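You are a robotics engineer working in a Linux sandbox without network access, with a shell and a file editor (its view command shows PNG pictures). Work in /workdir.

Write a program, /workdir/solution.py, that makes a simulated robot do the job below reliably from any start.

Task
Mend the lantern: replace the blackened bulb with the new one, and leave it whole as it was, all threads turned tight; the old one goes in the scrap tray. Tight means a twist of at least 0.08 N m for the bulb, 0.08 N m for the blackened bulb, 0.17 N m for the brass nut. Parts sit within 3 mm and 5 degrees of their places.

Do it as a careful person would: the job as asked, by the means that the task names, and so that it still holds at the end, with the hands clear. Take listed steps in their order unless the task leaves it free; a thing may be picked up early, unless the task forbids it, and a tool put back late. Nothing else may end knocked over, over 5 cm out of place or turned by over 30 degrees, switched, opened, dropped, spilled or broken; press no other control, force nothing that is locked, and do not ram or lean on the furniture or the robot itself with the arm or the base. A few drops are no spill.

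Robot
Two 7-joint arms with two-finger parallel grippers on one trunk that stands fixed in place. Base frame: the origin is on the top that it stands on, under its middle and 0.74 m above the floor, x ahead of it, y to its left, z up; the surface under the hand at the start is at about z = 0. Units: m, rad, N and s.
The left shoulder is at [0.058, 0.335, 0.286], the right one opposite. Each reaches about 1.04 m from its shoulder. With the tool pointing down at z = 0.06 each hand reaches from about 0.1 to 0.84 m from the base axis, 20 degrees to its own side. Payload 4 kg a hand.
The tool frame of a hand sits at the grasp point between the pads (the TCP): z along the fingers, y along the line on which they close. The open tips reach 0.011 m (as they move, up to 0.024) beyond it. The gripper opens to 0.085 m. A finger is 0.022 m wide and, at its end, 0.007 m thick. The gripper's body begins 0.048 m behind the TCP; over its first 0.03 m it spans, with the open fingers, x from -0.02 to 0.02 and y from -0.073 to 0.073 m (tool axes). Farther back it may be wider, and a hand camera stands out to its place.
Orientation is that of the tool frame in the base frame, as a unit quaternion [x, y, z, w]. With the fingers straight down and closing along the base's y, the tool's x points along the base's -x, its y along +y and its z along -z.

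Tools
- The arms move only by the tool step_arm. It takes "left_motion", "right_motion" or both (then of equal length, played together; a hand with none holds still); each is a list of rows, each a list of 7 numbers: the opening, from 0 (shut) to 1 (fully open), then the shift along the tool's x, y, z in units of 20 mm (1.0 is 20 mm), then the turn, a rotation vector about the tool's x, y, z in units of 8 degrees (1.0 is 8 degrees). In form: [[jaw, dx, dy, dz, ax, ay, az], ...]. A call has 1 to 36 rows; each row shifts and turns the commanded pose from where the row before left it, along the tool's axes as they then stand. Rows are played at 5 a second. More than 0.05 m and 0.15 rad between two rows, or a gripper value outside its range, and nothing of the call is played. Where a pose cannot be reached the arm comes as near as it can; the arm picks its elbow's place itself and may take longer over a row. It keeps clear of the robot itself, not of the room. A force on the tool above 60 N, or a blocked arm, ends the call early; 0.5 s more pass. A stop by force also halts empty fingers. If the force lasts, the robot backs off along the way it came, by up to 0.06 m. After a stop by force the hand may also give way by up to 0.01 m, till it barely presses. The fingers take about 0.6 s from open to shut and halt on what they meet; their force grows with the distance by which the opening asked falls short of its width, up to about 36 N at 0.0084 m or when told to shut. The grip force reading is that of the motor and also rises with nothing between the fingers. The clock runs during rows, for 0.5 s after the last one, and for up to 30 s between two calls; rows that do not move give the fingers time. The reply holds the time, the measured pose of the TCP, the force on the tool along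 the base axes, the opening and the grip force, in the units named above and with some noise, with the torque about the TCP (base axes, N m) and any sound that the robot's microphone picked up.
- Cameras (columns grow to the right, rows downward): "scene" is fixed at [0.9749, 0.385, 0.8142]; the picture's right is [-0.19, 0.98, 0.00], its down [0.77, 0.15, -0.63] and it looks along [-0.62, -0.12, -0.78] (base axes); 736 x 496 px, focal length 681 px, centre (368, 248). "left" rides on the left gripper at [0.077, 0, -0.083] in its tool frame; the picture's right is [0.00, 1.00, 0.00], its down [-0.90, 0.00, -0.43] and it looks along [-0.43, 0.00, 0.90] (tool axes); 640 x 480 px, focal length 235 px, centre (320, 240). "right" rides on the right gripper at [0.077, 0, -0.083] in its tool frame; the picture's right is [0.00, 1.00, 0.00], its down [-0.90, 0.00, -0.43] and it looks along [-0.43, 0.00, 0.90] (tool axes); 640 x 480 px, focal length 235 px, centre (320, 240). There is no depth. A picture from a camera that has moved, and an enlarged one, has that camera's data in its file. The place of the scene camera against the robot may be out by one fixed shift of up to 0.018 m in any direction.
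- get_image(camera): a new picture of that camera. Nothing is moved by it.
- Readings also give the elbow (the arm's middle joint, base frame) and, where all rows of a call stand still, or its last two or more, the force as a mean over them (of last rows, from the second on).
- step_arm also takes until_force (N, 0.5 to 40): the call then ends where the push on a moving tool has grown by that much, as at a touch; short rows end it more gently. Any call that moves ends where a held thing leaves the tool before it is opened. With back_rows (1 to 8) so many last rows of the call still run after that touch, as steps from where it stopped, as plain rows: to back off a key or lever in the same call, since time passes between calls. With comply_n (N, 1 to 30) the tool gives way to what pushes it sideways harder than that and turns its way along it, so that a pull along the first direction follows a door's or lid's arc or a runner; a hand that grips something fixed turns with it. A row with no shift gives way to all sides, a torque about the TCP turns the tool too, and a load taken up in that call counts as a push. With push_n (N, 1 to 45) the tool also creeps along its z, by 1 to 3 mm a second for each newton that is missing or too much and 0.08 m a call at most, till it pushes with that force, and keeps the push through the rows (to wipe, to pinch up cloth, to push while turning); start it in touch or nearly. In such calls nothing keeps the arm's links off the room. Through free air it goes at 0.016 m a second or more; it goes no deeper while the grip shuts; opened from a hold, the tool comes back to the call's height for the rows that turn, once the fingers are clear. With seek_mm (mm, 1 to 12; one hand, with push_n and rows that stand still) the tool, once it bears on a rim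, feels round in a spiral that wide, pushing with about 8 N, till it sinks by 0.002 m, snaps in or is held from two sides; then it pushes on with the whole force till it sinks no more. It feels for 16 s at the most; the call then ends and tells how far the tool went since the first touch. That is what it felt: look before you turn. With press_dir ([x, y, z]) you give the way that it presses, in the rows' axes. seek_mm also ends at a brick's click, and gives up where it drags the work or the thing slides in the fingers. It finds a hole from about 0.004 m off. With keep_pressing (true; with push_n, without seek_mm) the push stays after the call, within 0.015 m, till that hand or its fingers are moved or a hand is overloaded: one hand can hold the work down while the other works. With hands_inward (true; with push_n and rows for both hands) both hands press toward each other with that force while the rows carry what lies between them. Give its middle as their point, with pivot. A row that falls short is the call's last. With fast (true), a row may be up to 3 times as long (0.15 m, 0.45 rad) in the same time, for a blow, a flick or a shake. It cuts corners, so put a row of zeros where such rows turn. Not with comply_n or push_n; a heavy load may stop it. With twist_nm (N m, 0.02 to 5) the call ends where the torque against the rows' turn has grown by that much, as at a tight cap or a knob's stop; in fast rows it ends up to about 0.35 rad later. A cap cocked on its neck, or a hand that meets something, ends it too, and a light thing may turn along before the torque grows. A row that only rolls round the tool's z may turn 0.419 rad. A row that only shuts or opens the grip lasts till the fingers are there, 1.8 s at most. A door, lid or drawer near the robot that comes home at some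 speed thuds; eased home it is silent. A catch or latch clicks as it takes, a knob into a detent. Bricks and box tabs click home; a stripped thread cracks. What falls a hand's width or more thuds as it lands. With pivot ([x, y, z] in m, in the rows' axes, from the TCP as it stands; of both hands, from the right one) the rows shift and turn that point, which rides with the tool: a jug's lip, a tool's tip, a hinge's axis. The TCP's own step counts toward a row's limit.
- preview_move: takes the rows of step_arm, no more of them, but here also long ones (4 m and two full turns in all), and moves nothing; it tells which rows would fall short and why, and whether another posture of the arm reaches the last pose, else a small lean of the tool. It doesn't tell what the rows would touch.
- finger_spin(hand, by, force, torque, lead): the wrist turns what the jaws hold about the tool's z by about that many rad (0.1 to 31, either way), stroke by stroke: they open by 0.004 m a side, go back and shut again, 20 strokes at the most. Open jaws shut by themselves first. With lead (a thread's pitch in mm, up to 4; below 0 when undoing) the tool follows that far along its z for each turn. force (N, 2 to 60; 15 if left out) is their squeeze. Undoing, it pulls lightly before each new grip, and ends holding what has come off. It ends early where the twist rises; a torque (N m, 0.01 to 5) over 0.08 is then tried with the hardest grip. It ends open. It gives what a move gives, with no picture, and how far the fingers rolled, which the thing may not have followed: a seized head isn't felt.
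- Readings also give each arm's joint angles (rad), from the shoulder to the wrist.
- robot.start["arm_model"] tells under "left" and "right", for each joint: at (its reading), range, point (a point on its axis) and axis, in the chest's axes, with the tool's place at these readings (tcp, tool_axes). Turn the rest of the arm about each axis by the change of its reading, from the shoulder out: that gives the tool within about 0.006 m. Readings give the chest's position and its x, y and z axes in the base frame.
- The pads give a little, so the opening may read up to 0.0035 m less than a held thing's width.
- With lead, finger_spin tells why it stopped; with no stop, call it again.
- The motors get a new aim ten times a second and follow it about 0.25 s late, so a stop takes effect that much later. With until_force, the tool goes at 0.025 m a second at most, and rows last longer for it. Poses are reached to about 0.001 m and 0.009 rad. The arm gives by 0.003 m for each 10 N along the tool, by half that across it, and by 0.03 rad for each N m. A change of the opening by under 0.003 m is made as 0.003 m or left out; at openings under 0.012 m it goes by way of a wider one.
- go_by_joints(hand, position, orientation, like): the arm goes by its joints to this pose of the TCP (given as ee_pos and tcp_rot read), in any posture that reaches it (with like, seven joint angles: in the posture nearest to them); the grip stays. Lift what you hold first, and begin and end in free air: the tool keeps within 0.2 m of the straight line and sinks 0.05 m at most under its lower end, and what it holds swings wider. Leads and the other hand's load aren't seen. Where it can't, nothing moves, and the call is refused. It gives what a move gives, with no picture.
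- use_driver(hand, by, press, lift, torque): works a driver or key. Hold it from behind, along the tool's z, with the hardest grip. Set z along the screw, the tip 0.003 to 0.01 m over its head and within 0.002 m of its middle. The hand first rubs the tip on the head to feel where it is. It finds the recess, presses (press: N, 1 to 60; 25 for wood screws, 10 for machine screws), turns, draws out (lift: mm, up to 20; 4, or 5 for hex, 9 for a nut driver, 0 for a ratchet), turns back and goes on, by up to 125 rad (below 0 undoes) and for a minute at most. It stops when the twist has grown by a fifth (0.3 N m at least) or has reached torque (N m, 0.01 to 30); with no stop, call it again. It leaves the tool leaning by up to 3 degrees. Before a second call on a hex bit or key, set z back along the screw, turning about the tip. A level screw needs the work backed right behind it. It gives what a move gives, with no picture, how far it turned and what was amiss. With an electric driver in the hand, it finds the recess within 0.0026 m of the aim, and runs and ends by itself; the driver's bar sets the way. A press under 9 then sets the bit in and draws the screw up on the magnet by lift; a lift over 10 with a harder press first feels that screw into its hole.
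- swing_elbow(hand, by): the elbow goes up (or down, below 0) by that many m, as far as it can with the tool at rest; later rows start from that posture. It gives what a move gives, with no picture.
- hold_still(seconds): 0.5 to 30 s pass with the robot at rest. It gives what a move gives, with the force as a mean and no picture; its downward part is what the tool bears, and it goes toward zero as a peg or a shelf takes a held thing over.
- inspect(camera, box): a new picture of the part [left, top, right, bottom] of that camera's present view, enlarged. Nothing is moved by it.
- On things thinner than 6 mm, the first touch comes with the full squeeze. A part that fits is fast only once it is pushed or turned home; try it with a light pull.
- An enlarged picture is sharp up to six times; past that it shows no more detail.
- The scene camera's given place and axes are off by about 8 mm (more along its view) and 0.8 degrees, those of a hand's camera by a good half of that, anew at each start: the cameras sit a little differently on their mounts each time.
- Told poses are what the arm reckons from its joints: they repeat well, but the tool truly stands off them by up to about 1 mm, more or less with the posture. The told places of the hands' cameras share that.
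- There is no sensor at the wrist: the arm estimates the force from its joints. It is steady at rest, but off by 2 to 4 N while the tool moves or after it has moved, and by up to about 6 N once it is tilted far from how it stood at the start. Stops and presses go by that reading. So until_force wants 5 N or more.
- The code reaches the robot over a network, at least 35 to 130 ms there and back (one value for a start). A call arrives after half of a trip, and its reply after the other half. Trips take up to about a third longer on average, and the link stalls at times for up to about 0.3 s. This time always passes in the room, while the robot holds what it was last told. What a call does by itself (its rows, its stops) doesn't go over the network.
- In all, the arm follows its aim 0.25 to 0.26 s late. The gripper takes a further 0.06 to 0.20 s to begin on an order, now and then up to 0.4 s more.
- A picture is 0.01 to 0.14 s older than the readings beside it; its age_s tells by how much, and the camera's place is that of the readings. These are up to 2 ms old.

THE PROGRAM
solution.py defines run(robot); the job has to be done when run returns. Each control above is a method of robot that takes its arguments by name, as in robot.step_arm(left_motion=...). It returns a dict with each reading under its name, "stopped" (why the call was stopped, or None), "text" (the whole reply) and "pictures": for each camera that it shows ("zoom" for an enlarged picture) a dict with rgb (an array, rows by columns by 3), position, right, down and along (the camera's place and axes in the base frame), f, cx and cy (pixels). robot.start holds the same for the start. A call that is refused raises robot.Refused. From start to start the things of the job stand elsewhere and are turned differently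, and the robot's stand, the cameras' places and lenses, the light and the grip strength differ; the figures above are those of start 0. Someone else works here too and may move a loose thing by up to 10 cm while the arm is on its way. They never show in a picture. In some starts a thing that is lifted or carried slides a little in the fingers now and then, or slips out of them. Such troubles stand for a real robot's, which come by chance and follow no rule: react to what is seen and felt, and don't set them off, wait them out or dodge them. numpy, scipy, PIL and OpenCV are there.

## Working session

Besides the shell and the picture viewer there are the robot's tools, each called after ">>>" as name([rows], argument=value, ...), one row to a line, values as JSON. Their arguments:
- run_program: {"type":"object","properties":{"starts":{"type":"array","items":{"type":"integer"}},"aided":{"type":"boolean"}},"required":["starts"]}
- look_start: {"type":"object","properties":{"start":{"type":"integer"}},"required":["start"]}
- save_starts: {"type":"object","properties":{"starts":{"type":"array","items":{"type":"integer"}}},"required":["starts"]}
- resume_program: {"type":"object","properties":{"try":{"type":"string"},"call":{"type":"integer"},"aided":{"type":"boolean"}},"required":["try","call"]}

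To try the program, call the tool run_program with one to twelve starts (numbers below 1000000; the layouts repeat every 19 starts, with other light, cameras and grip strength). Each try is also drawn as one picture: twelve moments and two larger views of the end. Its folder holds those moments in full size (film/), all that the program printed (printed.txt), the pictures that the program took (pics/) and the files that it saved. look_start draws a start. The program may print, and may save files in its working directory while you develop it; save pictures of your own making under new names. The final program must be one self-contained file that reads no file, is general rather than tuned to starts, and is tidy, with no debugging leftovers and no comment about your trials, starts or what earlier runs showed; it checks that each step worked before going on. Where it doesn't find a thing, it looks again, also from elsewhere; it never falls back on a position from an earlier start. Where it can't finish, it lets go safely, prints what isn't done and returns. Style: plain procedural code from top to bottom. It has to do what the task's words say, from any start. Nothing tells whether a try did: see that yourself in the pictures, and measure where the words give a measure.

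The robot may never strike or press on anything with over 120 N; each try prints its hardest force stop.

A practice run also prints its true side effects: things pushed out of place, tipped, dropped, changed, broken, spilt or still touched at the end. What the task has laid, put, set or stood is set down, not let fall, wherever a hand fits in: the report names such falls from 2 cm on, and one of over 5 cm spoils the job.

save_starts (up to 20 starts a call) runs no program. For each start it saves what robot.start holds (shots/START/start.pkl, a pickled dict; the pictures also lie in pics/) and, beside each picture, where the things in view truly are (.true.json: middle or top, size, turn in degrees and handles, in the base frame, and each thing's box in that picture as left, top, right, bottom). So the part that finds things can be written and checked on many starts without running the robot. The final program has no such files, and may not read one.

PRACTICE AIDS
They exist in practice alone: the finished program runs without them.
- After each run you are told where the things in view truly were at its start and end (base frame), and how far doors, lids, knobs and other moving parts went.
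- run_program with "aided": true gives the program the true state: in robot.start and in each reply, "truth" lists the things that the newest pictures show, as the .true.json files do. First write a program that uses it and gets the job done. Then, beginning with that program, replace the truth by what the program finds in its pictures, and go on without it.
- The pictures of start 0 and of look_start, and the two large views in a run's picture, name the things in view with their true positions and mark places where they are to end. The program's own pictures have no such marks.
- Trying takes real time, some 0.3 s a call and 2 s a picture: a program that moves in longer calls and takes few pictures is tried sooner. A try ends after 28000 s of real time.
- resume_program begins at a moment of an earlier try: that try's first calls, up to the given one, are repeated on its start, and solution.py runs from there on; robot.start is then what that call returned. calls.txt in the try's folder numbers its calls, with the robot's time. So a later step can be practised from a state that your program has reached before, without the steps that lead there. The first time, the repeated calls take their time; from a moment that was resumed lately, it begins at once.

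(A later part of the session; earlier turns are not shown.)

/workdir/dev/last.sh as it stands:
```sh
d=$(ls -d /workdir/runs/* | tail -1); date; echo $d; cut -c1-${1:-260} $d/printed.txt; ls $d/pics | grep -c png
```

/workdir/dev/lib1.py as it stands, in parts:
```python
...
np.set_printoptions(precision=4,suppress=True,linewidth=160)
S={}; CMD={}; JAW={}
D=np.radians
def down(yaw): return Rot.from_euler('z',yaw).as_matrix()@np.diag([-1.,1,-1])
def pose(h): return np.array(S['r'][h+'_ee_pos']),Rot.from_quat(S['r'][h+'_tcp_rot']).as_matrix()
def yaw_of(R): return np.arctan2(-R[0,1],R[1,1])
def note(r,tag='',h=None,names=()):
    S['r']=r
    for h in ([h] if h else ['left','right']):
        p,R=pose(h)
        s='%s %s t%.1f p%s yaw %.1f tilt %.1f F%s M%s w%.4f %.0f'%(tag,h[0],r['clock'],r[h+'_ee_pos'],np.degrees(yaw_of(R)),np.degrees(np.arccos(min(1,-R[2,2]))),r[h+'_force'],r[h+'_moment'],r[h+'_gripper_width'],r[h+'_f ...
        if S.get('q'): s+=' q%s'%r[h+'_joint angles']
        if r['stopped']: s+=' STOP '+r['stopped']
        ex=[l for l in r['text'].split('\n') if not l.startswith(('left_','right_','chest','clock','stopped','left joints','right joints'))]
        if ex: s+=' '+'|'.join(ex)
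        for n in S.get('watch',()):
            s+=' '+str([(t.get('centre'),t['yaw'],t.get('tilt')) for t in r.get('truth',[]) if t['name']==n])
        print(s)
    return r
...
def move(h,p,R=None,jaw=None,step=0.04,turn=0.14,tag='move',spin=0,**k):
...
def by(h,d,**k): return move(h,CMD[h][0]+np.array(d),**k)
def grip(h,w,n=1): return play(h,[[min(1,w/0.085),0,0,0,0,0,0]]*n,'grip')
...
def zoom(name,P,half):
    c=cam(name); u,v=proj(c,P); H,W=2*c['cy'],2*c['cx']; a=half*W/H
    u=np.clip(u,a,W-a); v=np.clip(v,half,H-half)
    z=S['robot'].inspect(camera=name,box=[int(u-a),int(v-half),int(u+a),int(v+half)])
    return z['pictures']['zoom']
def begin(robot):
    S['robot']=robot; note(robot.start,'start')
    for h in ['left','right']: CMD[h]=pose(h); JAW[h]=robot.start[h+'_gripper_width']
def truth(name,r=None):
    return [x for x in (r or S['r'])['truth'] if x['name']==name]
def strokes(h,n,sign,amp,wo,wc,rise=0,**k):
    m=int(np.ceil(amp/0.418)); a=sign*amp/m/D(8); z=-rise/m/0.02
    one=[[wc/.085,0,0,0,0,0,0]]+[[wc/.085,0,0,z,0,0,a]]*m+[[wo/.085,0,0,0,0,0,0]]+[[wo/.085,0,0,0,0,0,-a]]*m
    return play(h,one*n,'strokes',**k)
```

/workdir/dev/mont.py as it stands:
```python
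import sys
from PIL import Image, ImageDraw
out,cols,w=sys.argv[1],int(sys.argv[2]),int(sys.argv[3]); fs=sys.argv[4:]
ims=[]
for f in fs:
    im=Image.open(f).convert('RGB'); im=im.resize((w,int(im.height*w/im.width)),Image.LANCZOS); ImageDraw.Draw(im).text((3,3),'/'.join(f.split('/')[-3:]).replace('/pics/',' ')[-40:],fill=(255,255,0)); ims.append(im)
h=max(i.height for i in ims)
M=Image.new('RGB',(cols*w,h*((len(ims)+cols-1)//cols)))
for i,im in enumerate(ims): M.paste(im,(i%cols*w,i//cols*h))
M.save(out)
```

```bash
cd /workdir; sh dev/last.sh; d=$(ls -d runs/* | tail -1); python3 dev/mont.py /tmp/m.png 3 480 $d/pics/*zoom.png
```

```text
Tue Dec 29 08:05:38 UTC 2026
/workdir/runs/005_start16
start l t0.0 p[0.4582, -0.045, 0.382] yaw -0.0 tilt 0.1 F[-0.3, 0.0, 0.0] M[-0.06, -0.07, -0.03] w0.0853 0
start r t0.0 p[0.4417, -0.6444, 0.2998] yaw -0.0 tilt 0.0 F[0.0, 0.0, 0.0] M[0.01, 0.0, 0.0] w0.0853 0
move r t4.0 p[0.2941, -0.4354, 0.2381] yaw 135.0 tilt 0.2 F[-0.1, 1.4, -0.3] M[-0.04, 0.03, 0.09] w0.0343 0 [([0.201, -0.342, 0.067], -45.0, 0), ([0.294, -0.436, 0.067], -45.0, 0)]
move r t6.8 p[0.294, -0.4354, 0.0886] yaw 135.1 tilt 0.1 F[1.3, -0.3, 2.3] M[0.08, 0.31, -0.07] w0.0343 0 [([0.201, -0.342, 0.067], -45.0, 0), ([0.294, -0.436, 0.067], -45.0, 0)]
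move r t8.0 p[0.2944, -0.4358, 0.0886] yaw 111.1 tilt 0.1 F[1.0, 1.6, -0.2] M[-0.19, 0.31, -0.02] w0.0343 0 [([0.201, -0.342, 0.067], -45.0, 0), ([0.294, -0.436, 0.067], -45.0, 0)]
strokes r t10.4 p[0.2944, -0.4353, 0.0888] yaw 110.8 tilt 0.3 F[0.7, 0.6, 0.0] M[0.19, 0.07, 0.02] w0.0317 0 [([0.201, -0.342, 0.067], -45.0, 0), ([0.294, -0.436, 0.067], 2.0, 0)]
6.13807487487793
strokes r t21.9 p[0.2942, -0.4355, 0.0901] yaw 110.9 tilt 0.2 F[-0.1, 1.0, 0.6] M[0.09, 0.03, 0.03] w0.0320 0 [([0.201, -0.342, 0.067], -45.0, 0), ([0.294, -0.436, 0.068], -164.0, 0)]
30.649453163146973
grip r t22.9 p[0.2941, -0.4354, 0.0901] yaw 111.1 tilt 0.3 F[0.0, 1.2, 1.0] M[0.11, 0.02, 0.07] w0.0247 30 [([0.201, -0.342, 0.067], -45.0, 0), ([0.294, -0.436, 0.068], -164.0, 0)]
pull r t24.2 p[0.2941, -0.4354, 0.0901] yaw 111.1 tilt 0.1 F[0.0, 1.3, 1.0] M[0.1, 0.03, 0.08] w0.0247 30 STOP stopped in row 3 (right hand): the force on the tool changed by as much as was asked; the commanded pose now lies on the row's line, as far along as 
move r t25.0 p[0.2941, -0.4354, 0.0901] yaw 111.2 tilt 0.1 F[0.0, 3.5, 1.1] M[0.14, 0.0, 0.04] w0.0247 31 [([0.201, -0.342, 0.067], -45.0, 0), ([0.294, -0.436, 0.068], -164.0, 0)]
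grip r t26.0 p[0.2944, -0.4361, 0.09] yaw 111.2 tilt 0.1 F[1.1, 0.4, 0.4] M[0.02, 0.18, -0.12] w0.0317 0 [([0.201, -0.342, 0.067], -45.0, 0), ([0.294, -0.436, 0.068], -164.0, 0)]
strokes r t38.0 p[0.2945, -0.4355, 0.0914] yaw 110.9 tilt 0.2 F[-0.3, 0.7, 0.3] M[0.04, -0.15, -0.1] w0.0320 0 [([0.201, -0.342, 0.067], -45.0, 0), ([0.294, -0.436, 0.068], 44.0, 0)]
29.868220329284668
grip r t39.2 p[0.2944, -0.4362, 0.0911] yaw 111.1 tilt 0.1 F[0.2, 1.2, 0.2] M[-0.1, 0.05, -0.1] w0.0244 30 [([0.201, -0.342, 0.067], -45.0, 0), ([0.294, -0.436, 0.068], 44.0, 0)]
pull r t40.6 p[0.2944, -0.4361, 0.0912] yaw 111.1 tilt 0.3 F[0.6, 1.2, -0.3] M[-0.09, 0.07, -0.13] w0.0239 23 STOP stopped in row 3 (right hand): the force on the tool changed by as much as was asked; the commanded pose now lies on the row's line, as far along
move r t41.3 p[0.2944, -0.4361, 0.0912] yaw 111.1 tilt 0.1 F[0.9, -1.5, -0.2] M[-0.12, 0.1, -0.13] w0.0239 24 [([0.201, -0.342, 0.067], -45.0, 0), ([0.294, -0.436, 0.068], 42.0, 0)]
grip r t42.3 p[0.2938, -0.4354, 0.0904] yaw 111.1 tilt 0.1 F[-0.3, 0.8, -0.3] M[-0.04, -0.11, -0.15] w0.0320 0 [([0.201, -0.342, 0.067], -45.0, 0), ([0.294, -0.436, 0.068], 42.0, 0)]
strokes r t54.2 p[0.2944, -0.4357, 0.0913] yaw 110.7 tilt 0.4 F[1.1, 2.1, 1.2] M[-0.16, 0.16, -0.11] w0.0317 0 [([0.201, -0.342, 0.067], -45.0, 0), ([0.294, -0.436, 0.069], -118.0, 0)]
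31.761900663375854
grip r t55.2 p[0.294, -0.4352, 0.0915] yaw 110.8 tilt 0.2 F[2.5, 0.7, -0.1] M[0.01, 0.43, -0.19] w0.0247 31 [([0.201, -0.342, 0.067], -45.0, 0), ([0.294, -0.436, 0.069], -118.0, 0)]
pull r t56.5 p[0.294, -0.4352, 0.0915] yaw 110.8 tilt 0.2 F[2.2, 0.6, -0.3] M[0.01, 0.43, -0.21] w0.0247 30 STOP stopped in row 3 (right hand): the force on the tool changed by as much as was asked; the commanded pose now lies on the row's line, as far along a
move r t57.3 p[0.294, -0.4352, 0.0915] yaw 110.8 tilt 0.2 F[2.3, 0.6, -0.2] M[0.0, 0.42, -0.2] w0.0247 31 [([0.201, -0.342, 0.067], -45.0, 0), ([0.294, -0.436, 0.069], -118.0, 0)]
grip r t58.3 p[0.2944, -0.4362, 0.0914] yaw 110.8 tilt 0.2 F[2.1, 0.9, 1.2] M[0.09, 0.33, -0.22] w0.0317 0 [([0.201, -0.342, 0.067], -45.0, 0), ([0.294, -0.436, 0.069], -118.0, 0)]
strokes r t70.4 p[0.294, -0.4358, 0.0929] yaw 110.8 tilt 0.1 F[0.3, 0.1, 0.8] M[0.24, 0.09, -0.02] w0.0317 0 [([0.201, -0.342, 0.067], -45.0, 0), ([0.294, -0.436, 0.069], 95.0, 0)]
29.213810682296753
grip r t71.6 p[0.2943, -0.4355, 0.0928] yaw 111.1 tilt 0.1 F[0.3, 0.6, 0.8] M[0.12, 0.05, 0.01] w0.0247 31 [([0.201, -0.342, 0.067], -45.0, 0), ([0.294, -0.436, 0.069], 95.0, 0)]
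pull r t73.0 p[0.2943, -0.4355, 0.0928] yaw 111.1 tilt 0.1 F[-0.1, 0.5, 0.7] M[0.13, 0.04, 0.01] w0.0247 30 STOP stopped in row 3 (right hand): the force on the tool changed by as much as was asked; the commanded pose now lies on the row's line, as far along a
move r t73.7 p[0.2943, -0.4355, 0.0928] yaw 111.1 tilt 0.1 F[-0.5, 0.6, 3.4] M[0.14, 0.06, 0.01] w0.0247 30 [([0.201, -0.342, 0.067], -45.0, 0), ([0.294, -0.436, 0.069], 95.0, 0)]
grip r t74.7 p[0.2939, -0.4354, 0.0916] yaw 111.0 tilt 0.1 F[1.1, 0.6, -0.1] M[0.01, 0.27, -0.1] w0.0320 0 [([0.201, -0.342, 0.067], -45.0, 0), ([0.294, -0.436, 0.069], 95.0, 0)]
strokes r t86.6 p[0.2938, -0.4354, 0.0931] yaw 110.8 tilt 0.1 F[1.8, 1.0, 0.7] M[-0.07, 0.31, 0.0] w0.0320 0 [([0.201, -0.342, 0.067], -45.0, 0), ([0.294, -0.436, 0.07], -66.0, 0)]
27.732401609420776
grip r t88.3 p[0.2941, -0.4355, 0.0933] yaw 111.1 tilt 0.1 F[1.5, 1.0, 0.4] M[-0.04, 0.22, 0.06] w0.0239 23 [([0.201, -0.342, 0.067], -45.0, 0), ([0.294, -0.436, 0.07], -66.0, 0)]
pull r t89.7 p[0.2941, -0.4355, 0.0933] yaw 111.1 tilt 0.1 F[1.4, 1.1, 0.5] M[-0.05, 0.21, 0.06] w0.0239 23 STOP stopped in row 3 (right hand): the force on the tool changed by as much as was asked; the commanded pose now lies on the row's line, as far along a
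move r t90.4 p[0.2941, -0.4355, 0.0933] yaw 111.1 tilt 0.1 F[1.6, 1.1, 0.3] M[-0.04, 0.24, 0.06] w0.0239 24 [([0.201, -0.342, 0.067], -45.0, 0), ([0.294, -0.436, 0.07], -66.0, 0)]
grip r t91.4 p[0.2941, -0.4355, 0.0933] yaw 111.1 tilt 0.1 F[1.5, 1.0, 0.4] M[-0.05, 0.21, 0.04] w0.0320 0 [([0.201, -0.342, 0.067], -45.0, 0), ([0.294, -0.436, 0.07], -66.0, 0)]
strokes r t103.3 p[0.2939, -0.4358, 0.0939] yaw 110.8 tilt 0.3 F[1.6, -0.1, -0.8] M[0.15, 0.28, -0.09] w0.0320 0 [([0.201, -0.342, 0.067], -45.0, 0), ([0.294, -0.436, 0.07], 113.0, 0)]
27.872949838638306
grip r t105.2 p[0.2943, -0.4357, 0.0939] yaw 111.1 tilt 0.1 F[2.4, 1.0, -0.1] M[0.26, 0.26, -0.08] w0.0239 23 [([0.201, -0.342, 0.067], -45.0, 0), ([0.294, -0.436, 0.07], 112.0, 0)]
pull r t106.5 p[0.2943, -0.4357, 0.0939] yaw 111.1 tilt 0.1 F[0.2, -0.5, 0.0] M[0.23, 0.29, -0.07] w0.0239 23 STOP stopped in row 3 (right hand): the force on the tool changed by as much as was asked; the commanded pose now lies on the row's line, as far along
move r t107.3 p[0.2943, -0.4357, 0.0939] yaw 111.1 tilt 0.1 F[2.3, 1.2, -0.1] M[0.24, 0.28, -0.08] w0.0239 23 [([0.201, -0.342, 0.067], -45.0, 0), ([0.294, -0.436, 0.07], 112.0, 0)]
grip r t108.3 p[0.2937, -0.4359, 0.0938] yaw 111.1 tilt 0.1 F[0.9, 0.5, 0.5] M[0.08, 0.34, -0.19] w0.0320 0 [([0.201, -0.342, 0.067], -45.0, 0), ([0.294, -0.436, 0.07], 112.0, 0)]
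move r t109.9 p[0.2932, -0.4353, 0.1143] yaw 135.1 tilt 0.3 F[1.2, 1.4, -0.2] M[-0.14, 0.29, -0.24] w0.0320 0 [([0.201, -0.342, 0.067], -45.0, 0), ([0.294, -0.436, 0.07], 112.0, 0)]
15
```

View /tmp/m.png

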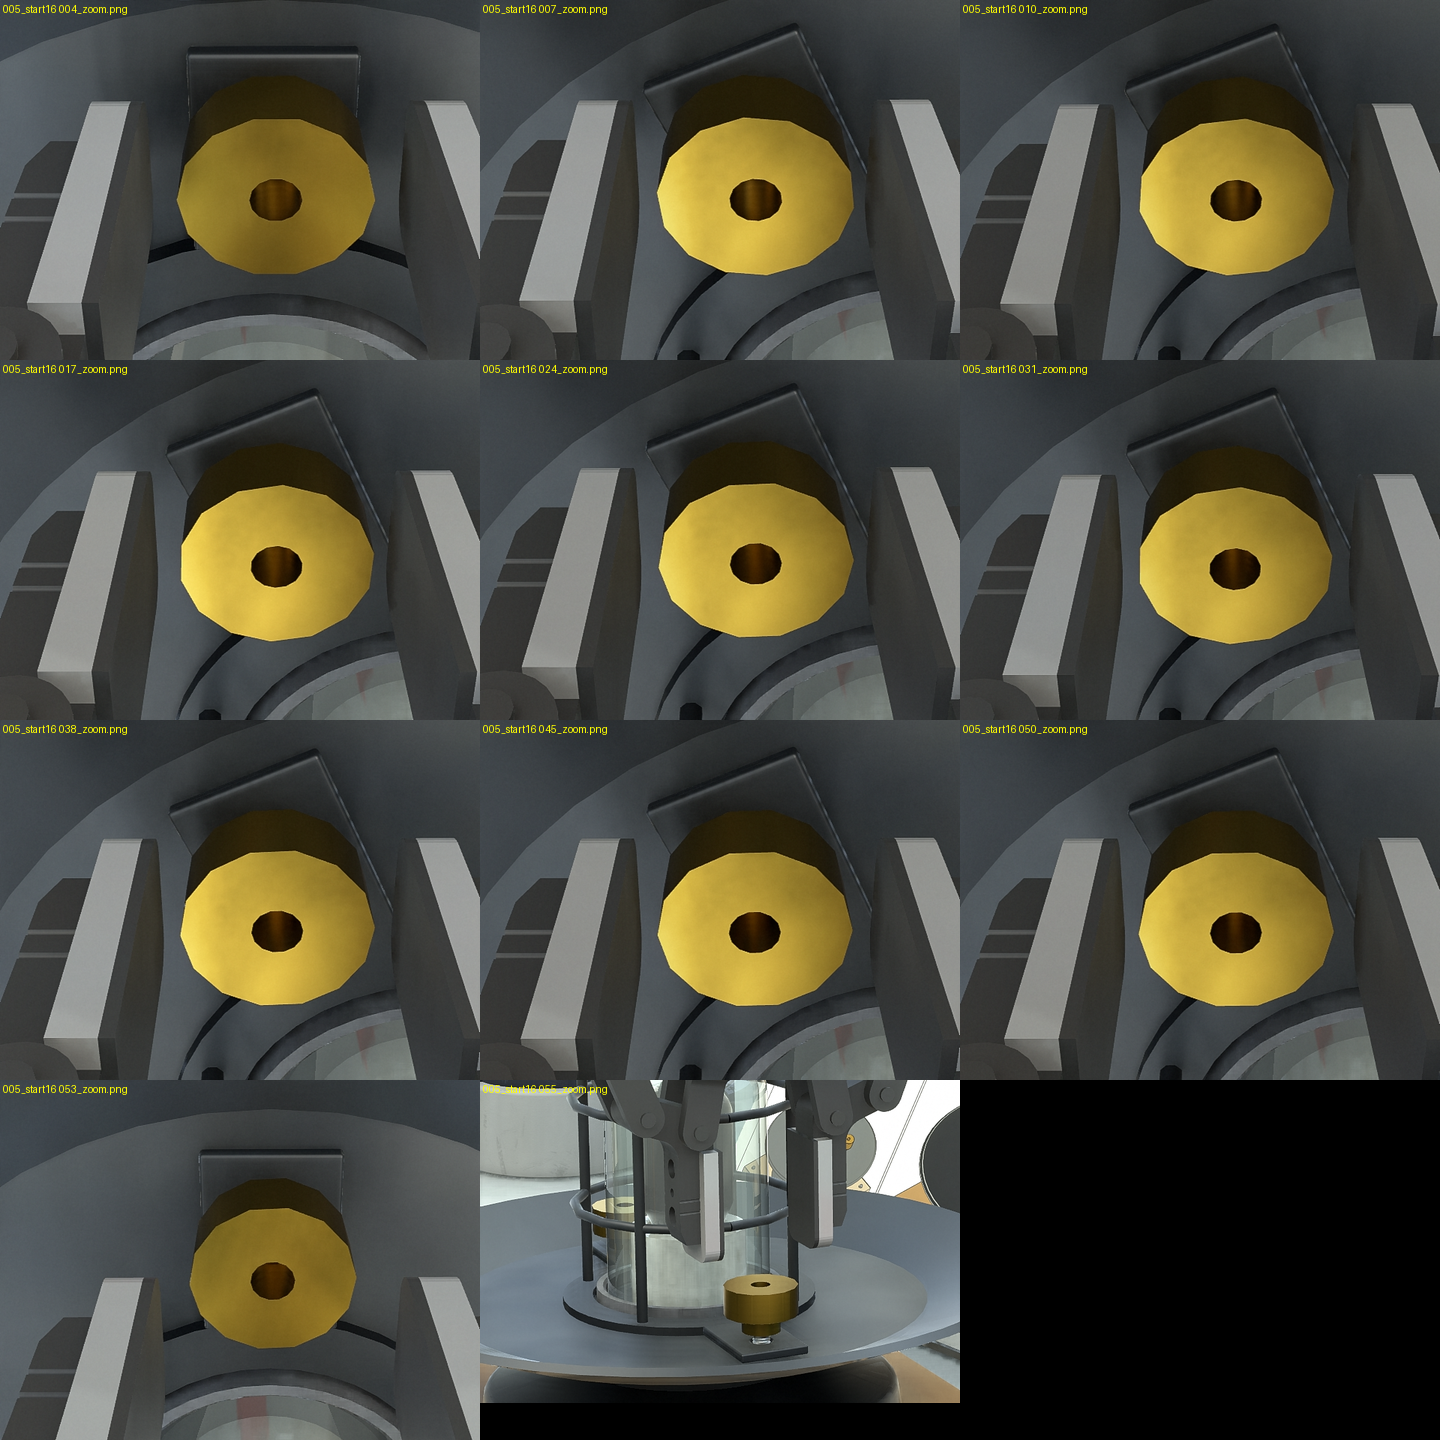

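```bash
cd /workdir; cat >> dev/lib1.py <<'E'
def azim(h,p): return np.arctan2(p[1]-(0.33 if h=='left' else -0.33),p[0]-0.06)
def travel(h,p,yaw,**k):
    p0,R0=CMD[h]; y0=yaw_of(R0)
    q7=S['r'][h+'_joint angles'][6]*(1 if h=='right' else -1)
    rel0=(y0-azim(h,p0)-np.pi-q7+np.pi)%(2*np.pi)-np.pi+q7+np.pi
    rel1=(yaw-azim(h,p))%(2*np.pi)
    return move(h,p,down(yaw),spin=rel1-rel0+azim(h,p)-azim(h,p0),**k)
E
cat > /tmp/e1.py <<'E'
def run(robot):
    t=time.time()
    begin(robot); S['q']=1
    c=truth('wire cage')[0]; L=np.array(c['centre'])*[1,1,0]; a=D(c['yaw']); h='left' if L[1]>0 else 'right'
    u=np.array([np.cos(a),np.sin(a),0]); v=np.array([-u[1],u[0],0])
    move(h,CMD[h][0]*[1,1,0]+[0,0,0.35])
    for d in (0.34,0.17,0.0):
        travel(h,L+d*u-0.02*v+[0,0,0.35],a+np.pi/2)
        robot.get_image(camera=h)
        robot.inspect(camera=h,box=[160,40,480,280])
    robot.get_image(camera='scene')
    print('real',t,time.time())
E
cat dev/lib1.py /tmp/e1.py > solution.py
```

```text
(no output)
```

>>> run_program(starts=[0,2,5,11], aided=true)

```text
start 0: the program ran to its end; ended at 12 s after 11 calls; force stops 0; side effects: none; picture: runs/006_start0/film.png
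truly, at the start (base frame, m): glass globe middle [0.389, 0.247, 0.103], turned 45.0 degrees; wire cage middle [0.389, 0.247, 0.12], turned 45.0 degrees; bulb middle [0.488, 0.386, 0.016], turned 7.0 degrees; brass nut middle [0.342, 0.201, 0.067], turned 45.0 degrees; brass nut middle [0.436, 0.294, 0.067], turned 45.0 degrees; blackened bulb middle [0.389, 0.247, 0.098], turned 45.0 degrees; scrap tray top [0.567, 0.527, 0.004], turned -126.0 degrees; leaflet middle [0.278, 0.534, 0.133], turned 40.0 degrees; scrap tray middle [0.567, 0.527, 0.015], turned 54.0 degrees; bulb block middle [0.565, 0.313, 0.012], turned 70.0 degrees
truly, at the end (base frame, m): glass globe middle [0.389, 0.247, 0.103], turned 45.0 degrees; wire cage middle [0.389, 0.247, 0.12], turned 45.0 degrees; bulb middle [0.488, 0.386, 0.016], turned 7.0 degrees; brass nut middle [0.342, 0.201, 0.067], turned 45.0 degrees; brass nut middle [0.436, 0.294, 0.067], turned 45.0 degrees; blackened bulb middle [0.389, 0.247, 0.098], turned 45.0 degrees; scrap tray top [0.567, 0.527, 0.004], turned -126.0 degrees; bulb block middle [0.565, 0.313, 0.012], turned 70.0 degrees; leaflet middle [0.278, 0.534, 0.133], turned 40.0 degrees
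start l t0.0 p[0.3711, 0.5553, 0.3247] yaw -0.0 tilt 0.0 F[0.0, 0.0, 0.1] M[0.01, 0.03, 0.02] w0.0851 0
start r t0.0 p[0.3696, 0.0704, 0.3035] yaw -0.0 tilt 0.0 F[-0.2, 0.0, -0.3] M[0.03, -0.03, -0.01] w0.0851 0
move l t0.8 p[0.3712, 0.5555, 0.3502] yaw -0.0 tilt 0.0 F[-1.3, 0.4, -0.4] M[0.0, -0.12, 0.02] w0.0851 0 q[-0.295, 0.173, 0.41, 1.539, -0.068, 1.443, -2.433]
move l t7.3 p[0.6441, 0.4724, 0.3492] yaw 135.0 tilt 0.1 F[-0.9, 0.4, -0.3] M[-0.06, -0.11, 0.04] w0.0851 0 q[-0.318, 0.796, -0.291, 0.546, 0.215, 1.817, 0.951]
move l t9.2 p[0.523, 0.3518, 0.3507] yaw 135.1 tilt 0.3 F[-0.4, 1.3, -0.4] M[-0.2, -0.16, -0.01] w0.0851 0 q[-0.3, 0.393, -0.4, 1.26, 0.154, 1.517, 0.703]
move l t11.3 p[0.4027, 0.2321, 0.3504] yaw 135.1 tilt 0.2 F[-0.8, 1.5, 0.5] M[-0.07, -0.06, 0.08] w0.0851 0 q[-0.147, 0.134, -0.49, 1.592, 0.066, 1.431, 0.436]
real 1798531626.6807396 1798531645.0210857

start 2: the program ran to its end; ended at 7 s after 11 calls; force stops 0; side effects: none; picture: runs/006_start2/film.png
truly, at the start (base frame, m): glass globe middle [0.247, -0.389, 0.103], turned -45.0 degrees; wire cage middle [0.247, -0.389, 0.12], turned -45.0 degrees; bulb middle [0.359, -0.549, 0.016], turned -19.0 degrees; brass nut middle [0.201, -0.342, 0.067], turned -45.0 degrees; brass nut middle [0.294, -0.436, 0.067], turned -45.0 degrees; blackened bulb middle [0.247, -0.389, 0.098], turned -45.0 degrees; scrap tray top [0.493, -0.608, 0.004], turned 137.0 degrees; leaflet middle [0.39, -0.189, 0.133], turned -55.0 degrees; scrap tray middle [0.493, -0.608, 0.015], turned -43.0 degrees; bulb block middle [0.267, -0.618, 0.012], turned -44.0 degrees
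truly, at the end (base frame, m): glass globe middle [0.247, -0.389, 0.103], turned -45.0 degrees; wire cage middle [0.247, -0.389, 0.12], turned -45.0 degrees; bulb middle [0.359, -0.549, 0.016], turned -19.0 degrees; brass nut middle [0.201, -0.342, 0.067], turned -45.0 degrees; brass nut middle [0.294, -0.436, 0.067], turned -45.0 degrees; blackened bulb middle [0.247, -0.389, 0.098], turned -45.0 degrees; scrap tray top [0.493, -0.608, 0.004], turned 137.0 degrees; leaflet middle [0.39, -0.189, 0.133], turned -55.0 degrees; bulb block middle [0.267, -0.618, 0.012], turned -44.0 degrees
start l t0.0 p[0.3695, -0.0716, 0.3676] yaw 0.1 tilt 0.0 F[-0.2, -0.4, -0.1] M[0.08, -0.03, -0.01] w0.0853 0
start r t0.0 p[0.423, -0.4635, 0.3633] yaw -0.1 tilt 0.2 F[0.0, 0.0, 0.0] M[0.0, 0.0, 0.0] w0.0853 0
move r t0.8 p[0.4231, -0.464, 0.3497] yaw -0.0 tilt 0.2 F[-1.1, 1.2, 1.8] M[-0.25, -0.04, 0.21] w0.0853 0 q[0.482, 0.265, 1.103, 1.546, -0.234, 1.475, -2.513]
move r t2.6 p[0.4732, -0.644, 0.3493] yaw 45.3 tilt 0.5 F[0.7, 0.1, 0.7] M[-0.03, 0.1, 0.24] w0.0853 0 q[-0.311, 0.555, 0.675, 1.054, -0.333, 1.641, -1.464]
move r t4.5 p[0.3531, -0.5228, 0.3496] yaw 45.0 tilt 0.1 F[-0.2, -0.9, -0.3] M[0.24, 0.12, 0.21] w0.0853 0 q[0.024, 0.094, 0.684, 1.641, -0.059, 1.426, -1.689]
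move r t6.4 p[0.2318, -0.4035, 0.3503] yaw 45.0 tilt 0.2 F[1.3, -0.5, 0.2] M[0.2, 0.12, -0.12] w0.0853 0 q[0.136, -0.346, 0.339, 1.974, 0.115, 1.494, -2.182]
real 1798531622.8187728 1798531636.1765492

start 5: the program ran to its end; ended at 6 s after 11 calls; force stops 0; side effects: none; picture: runs/006_start5/film.png
truly, at the start (base frame, m): glass globe middle [0.247, -0.389, 0.103], turned -45.0 degrees; wire cage middle [0.247, -0.389, 0.12], turned -45.0 degrees; bulb middle [0.383, -0.488, 0.016], turned -91.0 degrees; brass nut middle [0.201, -0.342, 0.067], turned -45.0 degrees; brass nut middle [0.294, -0.436, 0.067], turned -45.0 degrees; blackened bulb middle [0.247, -0.389, 0.098], turned -45.0 degrees; scrap tray top [0.527, -0.559, 0.004], turned 139.0 degrees; leaflet middle [0.346, -0.12, 0.133], turned -51.0 degrees; scrap tray middle [0.527, -0.559, 0.015], turned -41.0 degrees; bulb block middle [0.234, -0.609, 0.012], turned -45.0 degrees
truly, at the end (base frame, m): glass globe middle [0.247, -0.389, 0.103], turned -45.0 degrees; wire cage middle [0.247, -0.389, 0.12], turned -45.0 degrees; bulb middle [0.383, -0.488, 0.016], turned -91.0 degrees; brass nut middle [0.201, -0.342, 0.067], turned -45.0 degrees; brass nut middle [0.294, -0.436, 0.067], turned -45.0 degrees; blackened bulb middle [0.247, -0.389, 0.098], turned -45.0 degrees; scrap tray top [0.527, -0.559, 0.004], turned 139.0 degrees; leaflet middle [0.346, -0.12, 0.133], turned -51.0 degrees; bulb block middle [0.234, -0.609, 0.012], turned -45.0 degrees
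start l t0.0 p[0.4595, -0.0263, 0.3749] yaw -0.1 tilt 0.2 F[0.0, 0.0, 0.0] M[0.0, 0.0, 0.0] w0.0853 0
start r t0.0 p[0.4234, -0.5928, 0.3525] yaw -0.2 tilt 0.0 F[0.1, 0.0, 0.1] M[-0.01, 0.01, -0.03] w0.0853 0
move r t0.8 p[0.4233, -0.5925, 0.3499] yaw -0.2 tilt 0.0 F[-0.9, 0.6, 0.2] M[-0.15, -0.18, 0.07] w0.0853 0 q[-0.295, 0.339, 0.496, 1.339, -0.159, 1.503, -2.367]
move r t2.6 p[0.4737, -0.6436, 0.3502] yaw 45.0 tilt 0.2 F[-2.2, 2.4, -0.5] M[-0.41, -0.34, 0.06] w0.0853 0 q[-0.475, 0.517, 0.34, 1.047, -0.166, 1.606, -1.587]
move r t4.2 p[0.3528, -0.523, 0.3498] yaw 44.9 tilt 0.2 F[-0.5, 1.7, -0.7] M[-0.28, -0.09, -0.03] w0.0853 0 q[-0.298, 0.087, 0.321, 1.632, -0.03, 1.424, -1.735]
move r t5.9 p[0.2318, -0.4034, 0.3499] yaw 44.9 tilt 0.1 F[0.3, -0.7, 0.8] M[0.05, 0.15, 0.02] w0.0853 0 q[-0.211, -0.314, 0.127, 1.969, 0.04, 1.482, -2.028]
real 1798531627.0457587 1798531638.2727997

start 11: the program ran to its end; ended at 8 s after 11 calls; force stops 0; side effects: none; picture: runs/006_start11/film.png
truly, at the start (base frame, m): glass globe middle [0.247, -0.389, 0.103], turned -45.0 degrees; wire cage middle [0.247, -0.389, 0.12], turned -45.0 degrees; bulb middle [0.423, -0.732, 0.016], turned -70.0 degrees; brass nut middle [0.201, -0.342, 0.067], turned -45.0 degrees; brass nut middle [0.294, -0.436, 0.067], turned -45.0 degrees; blackened bulb middle [0.247, -0.389, 0.098], turned -45.0 degrees; scrap tray top [0.459, -0.515, 0.004], turned 136.0 degrees; leaflet middle [0.47, -0.226, 0.133], turned -39.0 degrees; scrap tray middle [0.459, -0.515, 0.015], turned -44.0 degrees; bulb block middle [0.319, -0.621, 0.012], turned -23.0 degrees
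truly, at the end (base frame, m): glass globe middle [0.247, -0.389, 0.103], turned -45.0 degrees; wire cage middle [0.247, -0.389, 0.12], turned -45.0 degrees; bulb middle [0.423, -0.732, 0.016], turned -70.0 degrees; brass nut middle [0.201, -0.342, 0.067], turned -45.0 degrees; brass nut middle [0.294, -0.436, 0.067], turned -45.0 degrees; blackened bulb middle [0.247, -0.389, 0.098], turned -45.0 degrees; scrap tray top [0.459, -0.515, 0.004], turned 136.0 degrees; leaflet middle [0.47, -0.226, 0.133], turned -39.0 degrees; bulb block middle [0.319, -0.621, 0.012], turned -23.0 degrees; scrap tray middle [0.459, -0.515, 0.015], turned -44.0 degrees
start l t0.0 p[0.4523, -0.0822, 0.3145] yaw -0.0 tilt 0.0 F[0.1, 0.0, 0.0] M[-0.01, 0.02, -0.01] w0.0851 0
start r t0.0 p[0.4012, -0.4817, 0.3527] yaw -0.0 tilt 0.0 F[0.0, 0.0, 0.0] M[0.0, 0.0, 0.0] w0.0851 0
move r t0.8 p[0.4013, -0.4819, 0.3498] yaw -0.0 tilt 0.0 F[0.0, -0.6, 0.5] M[0.11, -0.13, 0.14] w0.0851 0 q[0.12, 0.157, 0.649, 1.576, -0.096, 1.442, -2.604]
move r t3.4 p[0.4729, -0.6427, 0.3511] yaw 45.2 tilt 0.2 F[-0.2, 0.8, -2.6] M[-0.14, -0.1, -0.06] w0.0851 0 q[-0.436, 0.517, 0.417, 1.054, -0.206, 1.609, -1.557]
move r t5.8 p[0.3532, -0.5229, 0.3506] yaw 45.2 tilt 0.2 F[0.9, 0.9, -1.6] M[0.13, -0.23, 0.01] w0.0851 0 q[-0.232, 0.091, 0.4, 1.628, -0.04, 1.431, -1.719]
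move r t7.6 p[0.2321, -0.4032, 0.3497] yaw 45.2 tilt 0.2 F[0.8, -1.0, 0.1] M[0.24, -0.05, -0.08] w0.0851 0 q[-0.138, -0.319, 0.175, 1.97, 0.054, 1.482, -2.054]
real 1798531628.61863 1798531641.8019464
```

```bash
cd /workdir; grep real runs/*/printed.txt;  python3 dev/mont.py /tmp/m.png 3 560 $(for d in $(ls -d runs/* | tail -4); do ls $d/pics/*_left.png $d/pics/*_right.png | grep -v 000_; done)
```

```text
runs/006_start0/printed.txt:real 1798531626.6807396 1798531645.0210857
runs/006_start11/printed.txt:real 1798531628.61863 1798531641.8019464
runs/006_start2/printed.txt:real 1798531622.8187728 1798531636.1765492
runs/006_start5/printed.txt:real 1798531627.0457587 1798531638.2727997
```

View /tmp/m.png

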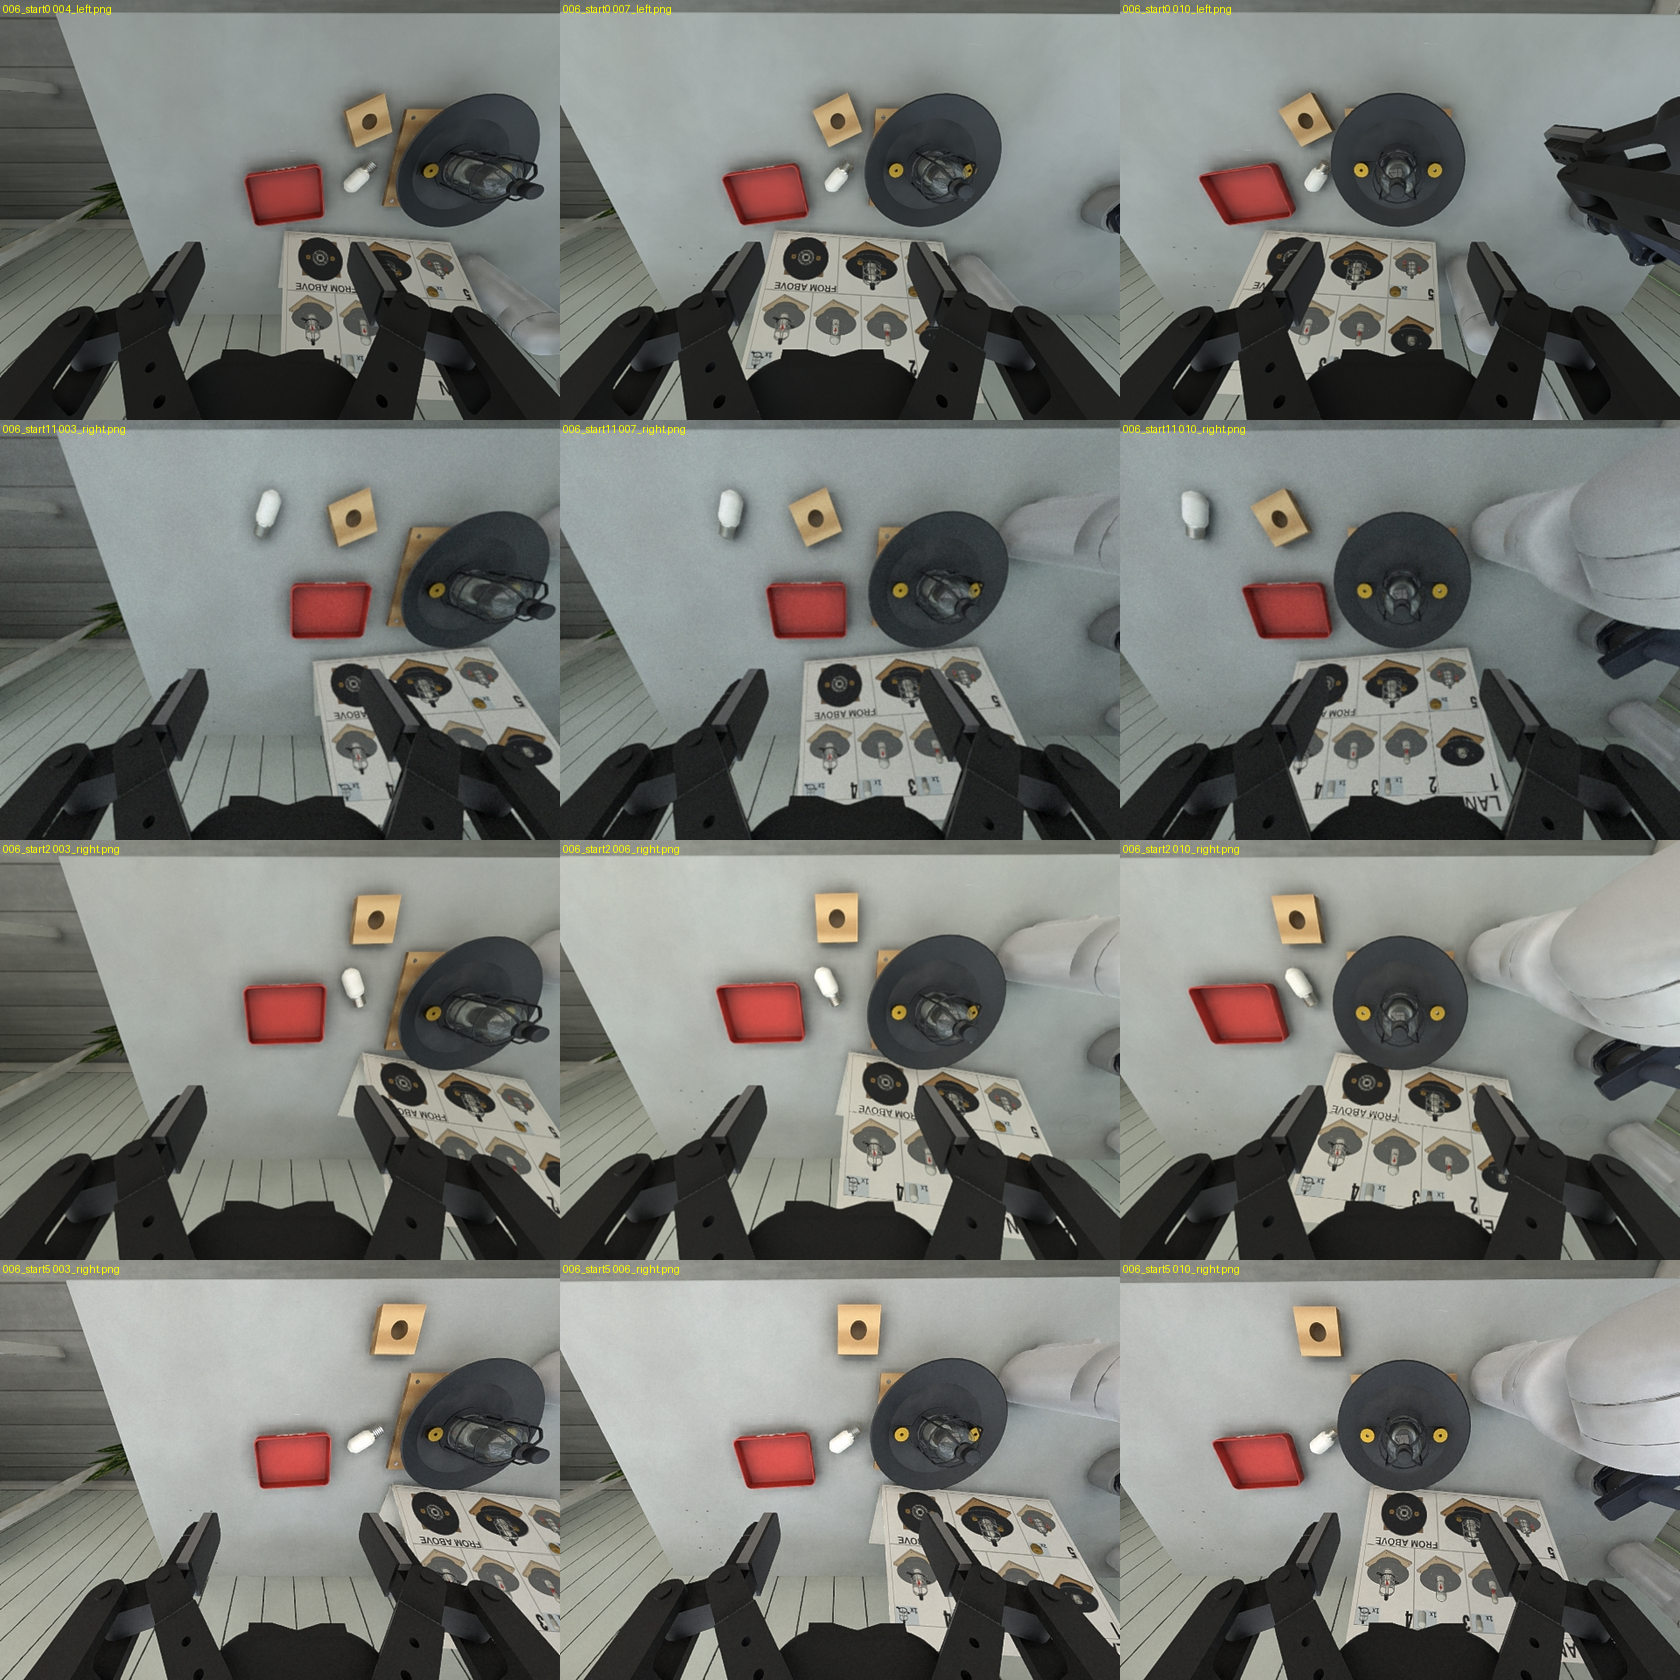

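```bash
cd /workdir; sed -i 's/^S={}; CMD={}; JAW={}/S={}; CMD={}; JAW={}\nLOG=open("log.txt","w")\ndef log(*a): print(*a,file=LOG,flush=True)/; s/        print(s)/        log(s)/' dev/lib1.py
sed -i "s/if r\['stopped'\]: s+=' STOP '+r\['stopped'\]/if r['stopped']: s+=' STOP '+r['stopped'].replace(\"; the commanded pose now lies on the row's line, as far along as the tool got\",'').replace('the force on the tool changed by as much as was asked','force')/" dev/lib1.py
cat > dev/last.sh <<'E'
d=${1:-$(ls -d /workdir/runs/* | tail -1)}; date; echo $d; cut -c1-${2:-240} $d/log.txt; tail -5 $d/printed.txt
E
cat > /tmp/e1.py <<'E'
SH={'left':np.array([.06,.33,0]),'right':np.array([.06,-.33,0])}
Z=np.array([0,0,1.])
def unit(a): return np.array([np.cos(a),np.sin(a),0])
def rectdist(p,t):
    d=Rot.from_euler('z',-D(t['yaw'])).apply(p-np.array(t['centre']))[...,:2]
    s=np.array(t['size'][:2]) if t['name']!='bulb' else np.array([.08,.08])
    return np.linalg.norm(np.maximum(abs(d)-s/2,0),axis=-1)
def undo_nut(h,N,out,park_turn,L):
    y=out+np.pi; S['watch']=['brass nut']
    travel(h,N+Z*0.2,y,jaw=0.034)
    zoom(h,N+Z*0.075,50)
    move(h,N+Z*0.09,step=0.015)
    zoom(h,N+Z*0.075,50)
    move(h,N+Z*0.09,down(y-D(23.9)))
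    for k in range(14):
        strokes(h,6,-1,D(47.8),0.032,0.018,0.00011)
        if k<3: continue
        grip(h,0.018); p=CMD[h][0].copy()
        r=by(h,[0,0,0.004],tag='pull',step=0.002,until_force=8)
        if not r['stopped']: break
        move(h,p); grip(h,0.032)
    zoom(h,N+Z*0.08,50)
    move(h,N+Z*0.125,down(y),step=0.01,until_force=10)
    zoom(h,N+Z*0.09,70)
    P=L+0.074*unit(out+park_turn)
    move(h,P+Z*0.115,down(y+park_turn*0.6),step=0.015)
    zoom(h,N+Z*0.065,40)
    move(h,P+Z*0.08,step=0.01,until_force=6,tag='setdown')
    grip(h,0.034)
    zoom(h,P+Z*0.072,50)
    move(h,P+Z*0.2,step=0.02)
    zoom(h,P+Z*0.072,60)
def run(robot):
    begin(robot); S['q']=1
    c=truth('wire cage')[0]; a=D(c['yaw']); h='left' if c['centre'][1]>0 else 'right'; o='left' if h=='right' else 'right'
    L=np.array([0.3889,0.2475,0]) if h=='left' else np.array([0.2475,-0.3889,0])
    u=unit(a); v=unit(a+np.pi/2)
    T=[t for t in robot.start['truth'] if 'centre' in t and t['name'] in('bulb','bulb block','scrap tray','leaflet')]
    d=CMD[o][0]*[1,1,0]-SH[o]; rest=SH[o]+0.32*d/np.linalg.norm(d)+Z*0.38
    move(o,rest)
    move(h,CMD[h][0]*[1,1,0]+Z*0.35)
    travel(h,L+0.17*u+Z*0.33,a+np.pi/2); robot.get_image(camera=h)
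    undo_nut(h,L+0.066*u,a,D(-38),L)
    if h=='left':
        travel(h,L+Z*0.3,a+np.pi/2)
        undo_nut(h,L-0.066*u,a+np.pi,D(38),L)
    else:
        travel(h,L+0.1*u+Z*0.3,a+np.pi)
        travel(h,SH[h]+0.45*unit(D(-72))+Z*0.33,a+np.pi/2)
        travel(o,[0.19,-0.2,0.33],a)
        undo_nut(o,L-0.066*u,a+np.pi,D(-35),L)
        move(o,[0.19,-0.2,0.33]); travel(o,rest,0)
    G=np.stack(np.meshgrid(np.arange(0.1,0.5,0.01),np.arange(-0.24,0.25,0.01)),-1).reshape(-1,2)
    P=L+G[:,:1]*u+G[:,1:]*v
    cl=np.min([rectdist(P,t)-(0.05 if t['name']=='leaflet' else 0) for t in T]+[np.linalg.norm(P-L,axis=1)-0.14],0)
    r=np.linalg.norm(P-SH[h],axis=1); cl[(r>0.66)|(r<0.3)]=0
    i=np.argmax(np.minimum(cl,0.12)-0.05*np.linalg.norm(P-L,axis=1)); C=P[i]
    cl=np.minimum(cl,np.linalg.norm(P-C,axis=1)-0.1); j=np.argmax(np.minimum(cl,0.08)-0.05*np.linalg.norm(P-L,axis=1)); Gl=P[j]
    log('park',C,Gl,cl[j])
    S['watch']=['wire cage']; y=a+np.pi
    move(h,CMD[h][0]*[1,1,0]+Z*0.3)
    travel(h,L+Z*0.3,y,jaw=0.04); robot.get_image(camera=h); zoom(h,L+Z*0.12,80)
    move(h,L+Z*0.193,step=0.02); zoom(h,L+Z*0.18,50); grip(h,0.0); robot.get_image(camera=h)
    zoom(h,L+0.066*u+Z*0.06,40)
    move(h,L+Z*0.205,step=0.004,until_force=12); zoom(h,L+0.066*u+Z*0.06,40)
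    move(h,L+Z*0.305,step=0.01,until_force=12); robot.get_image(camera=h); zoom(h,L+0.066*u+Z*0.17,40)
    move(h,C+Z*0.305,step=0.025); move(h,C+Z*0.155,step=0.025); move(h,C+Z*0.125,step=0.01,until_force=6,tag='setdown'); grip(h,0.04)
    zoom(h,C+Z*0.12,50)
    move(h,C+Z*0.25); robot.get_image(camera=h); zoom(h,C+Z*0.05,80)
    S['watch']=['glass globe']
    travel(h,L+Z*0.25,y,jaw=0.08); zoom(h,L+Z*0.1,60)
    move(h,L+Z*0.128,step=0.02); zoom(h,L+Z*0.1,110); grip(h,0.054)
    move(h,L+Z*0.225,step=0.01,until_force=12); zoom(h,L+Z*0.2,110); zoom(h,L+Z*0.06,60)
    move(h,Gl+Z*0.24,step=0.025); move(h,Gl+Z*0.09,step=0.025); move(h,Gl+Z*0.06,step=0.01,until_force=6,tag='setdown'); grip(h,0.08)
    zoom(h,Gl+Z*0.04,110)
    move(h,Gl+Z*0.25); robot.get_image(camera=h); zoom(h,Gl+Z*0.04,50)
    S['watch']=['blackened bulb']
    travel(h,L+Z*0.22,y,jaw=0.048); zoom(h,L+Z*0.1,60)
    move(h,L+Z*0.126,step=0.02); zoom(h,L+Z*0.1,80); zoom('scene',L+Z*0.1,42)
    for k in range(4):
        r=note(robot.finger_spin(hand=h,by=-12.56,lead=-3),'spin',h); CMD[h]=pose(h)
        zoom(h,L+Z*0.1,80)
        if r[h+'_finger_force']>5: break
    zoom('scene',L+Z*0.1,42)
E
cat dev/lib1.py /tmp/e1.py > solution.py
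```

```text
(no output)
```

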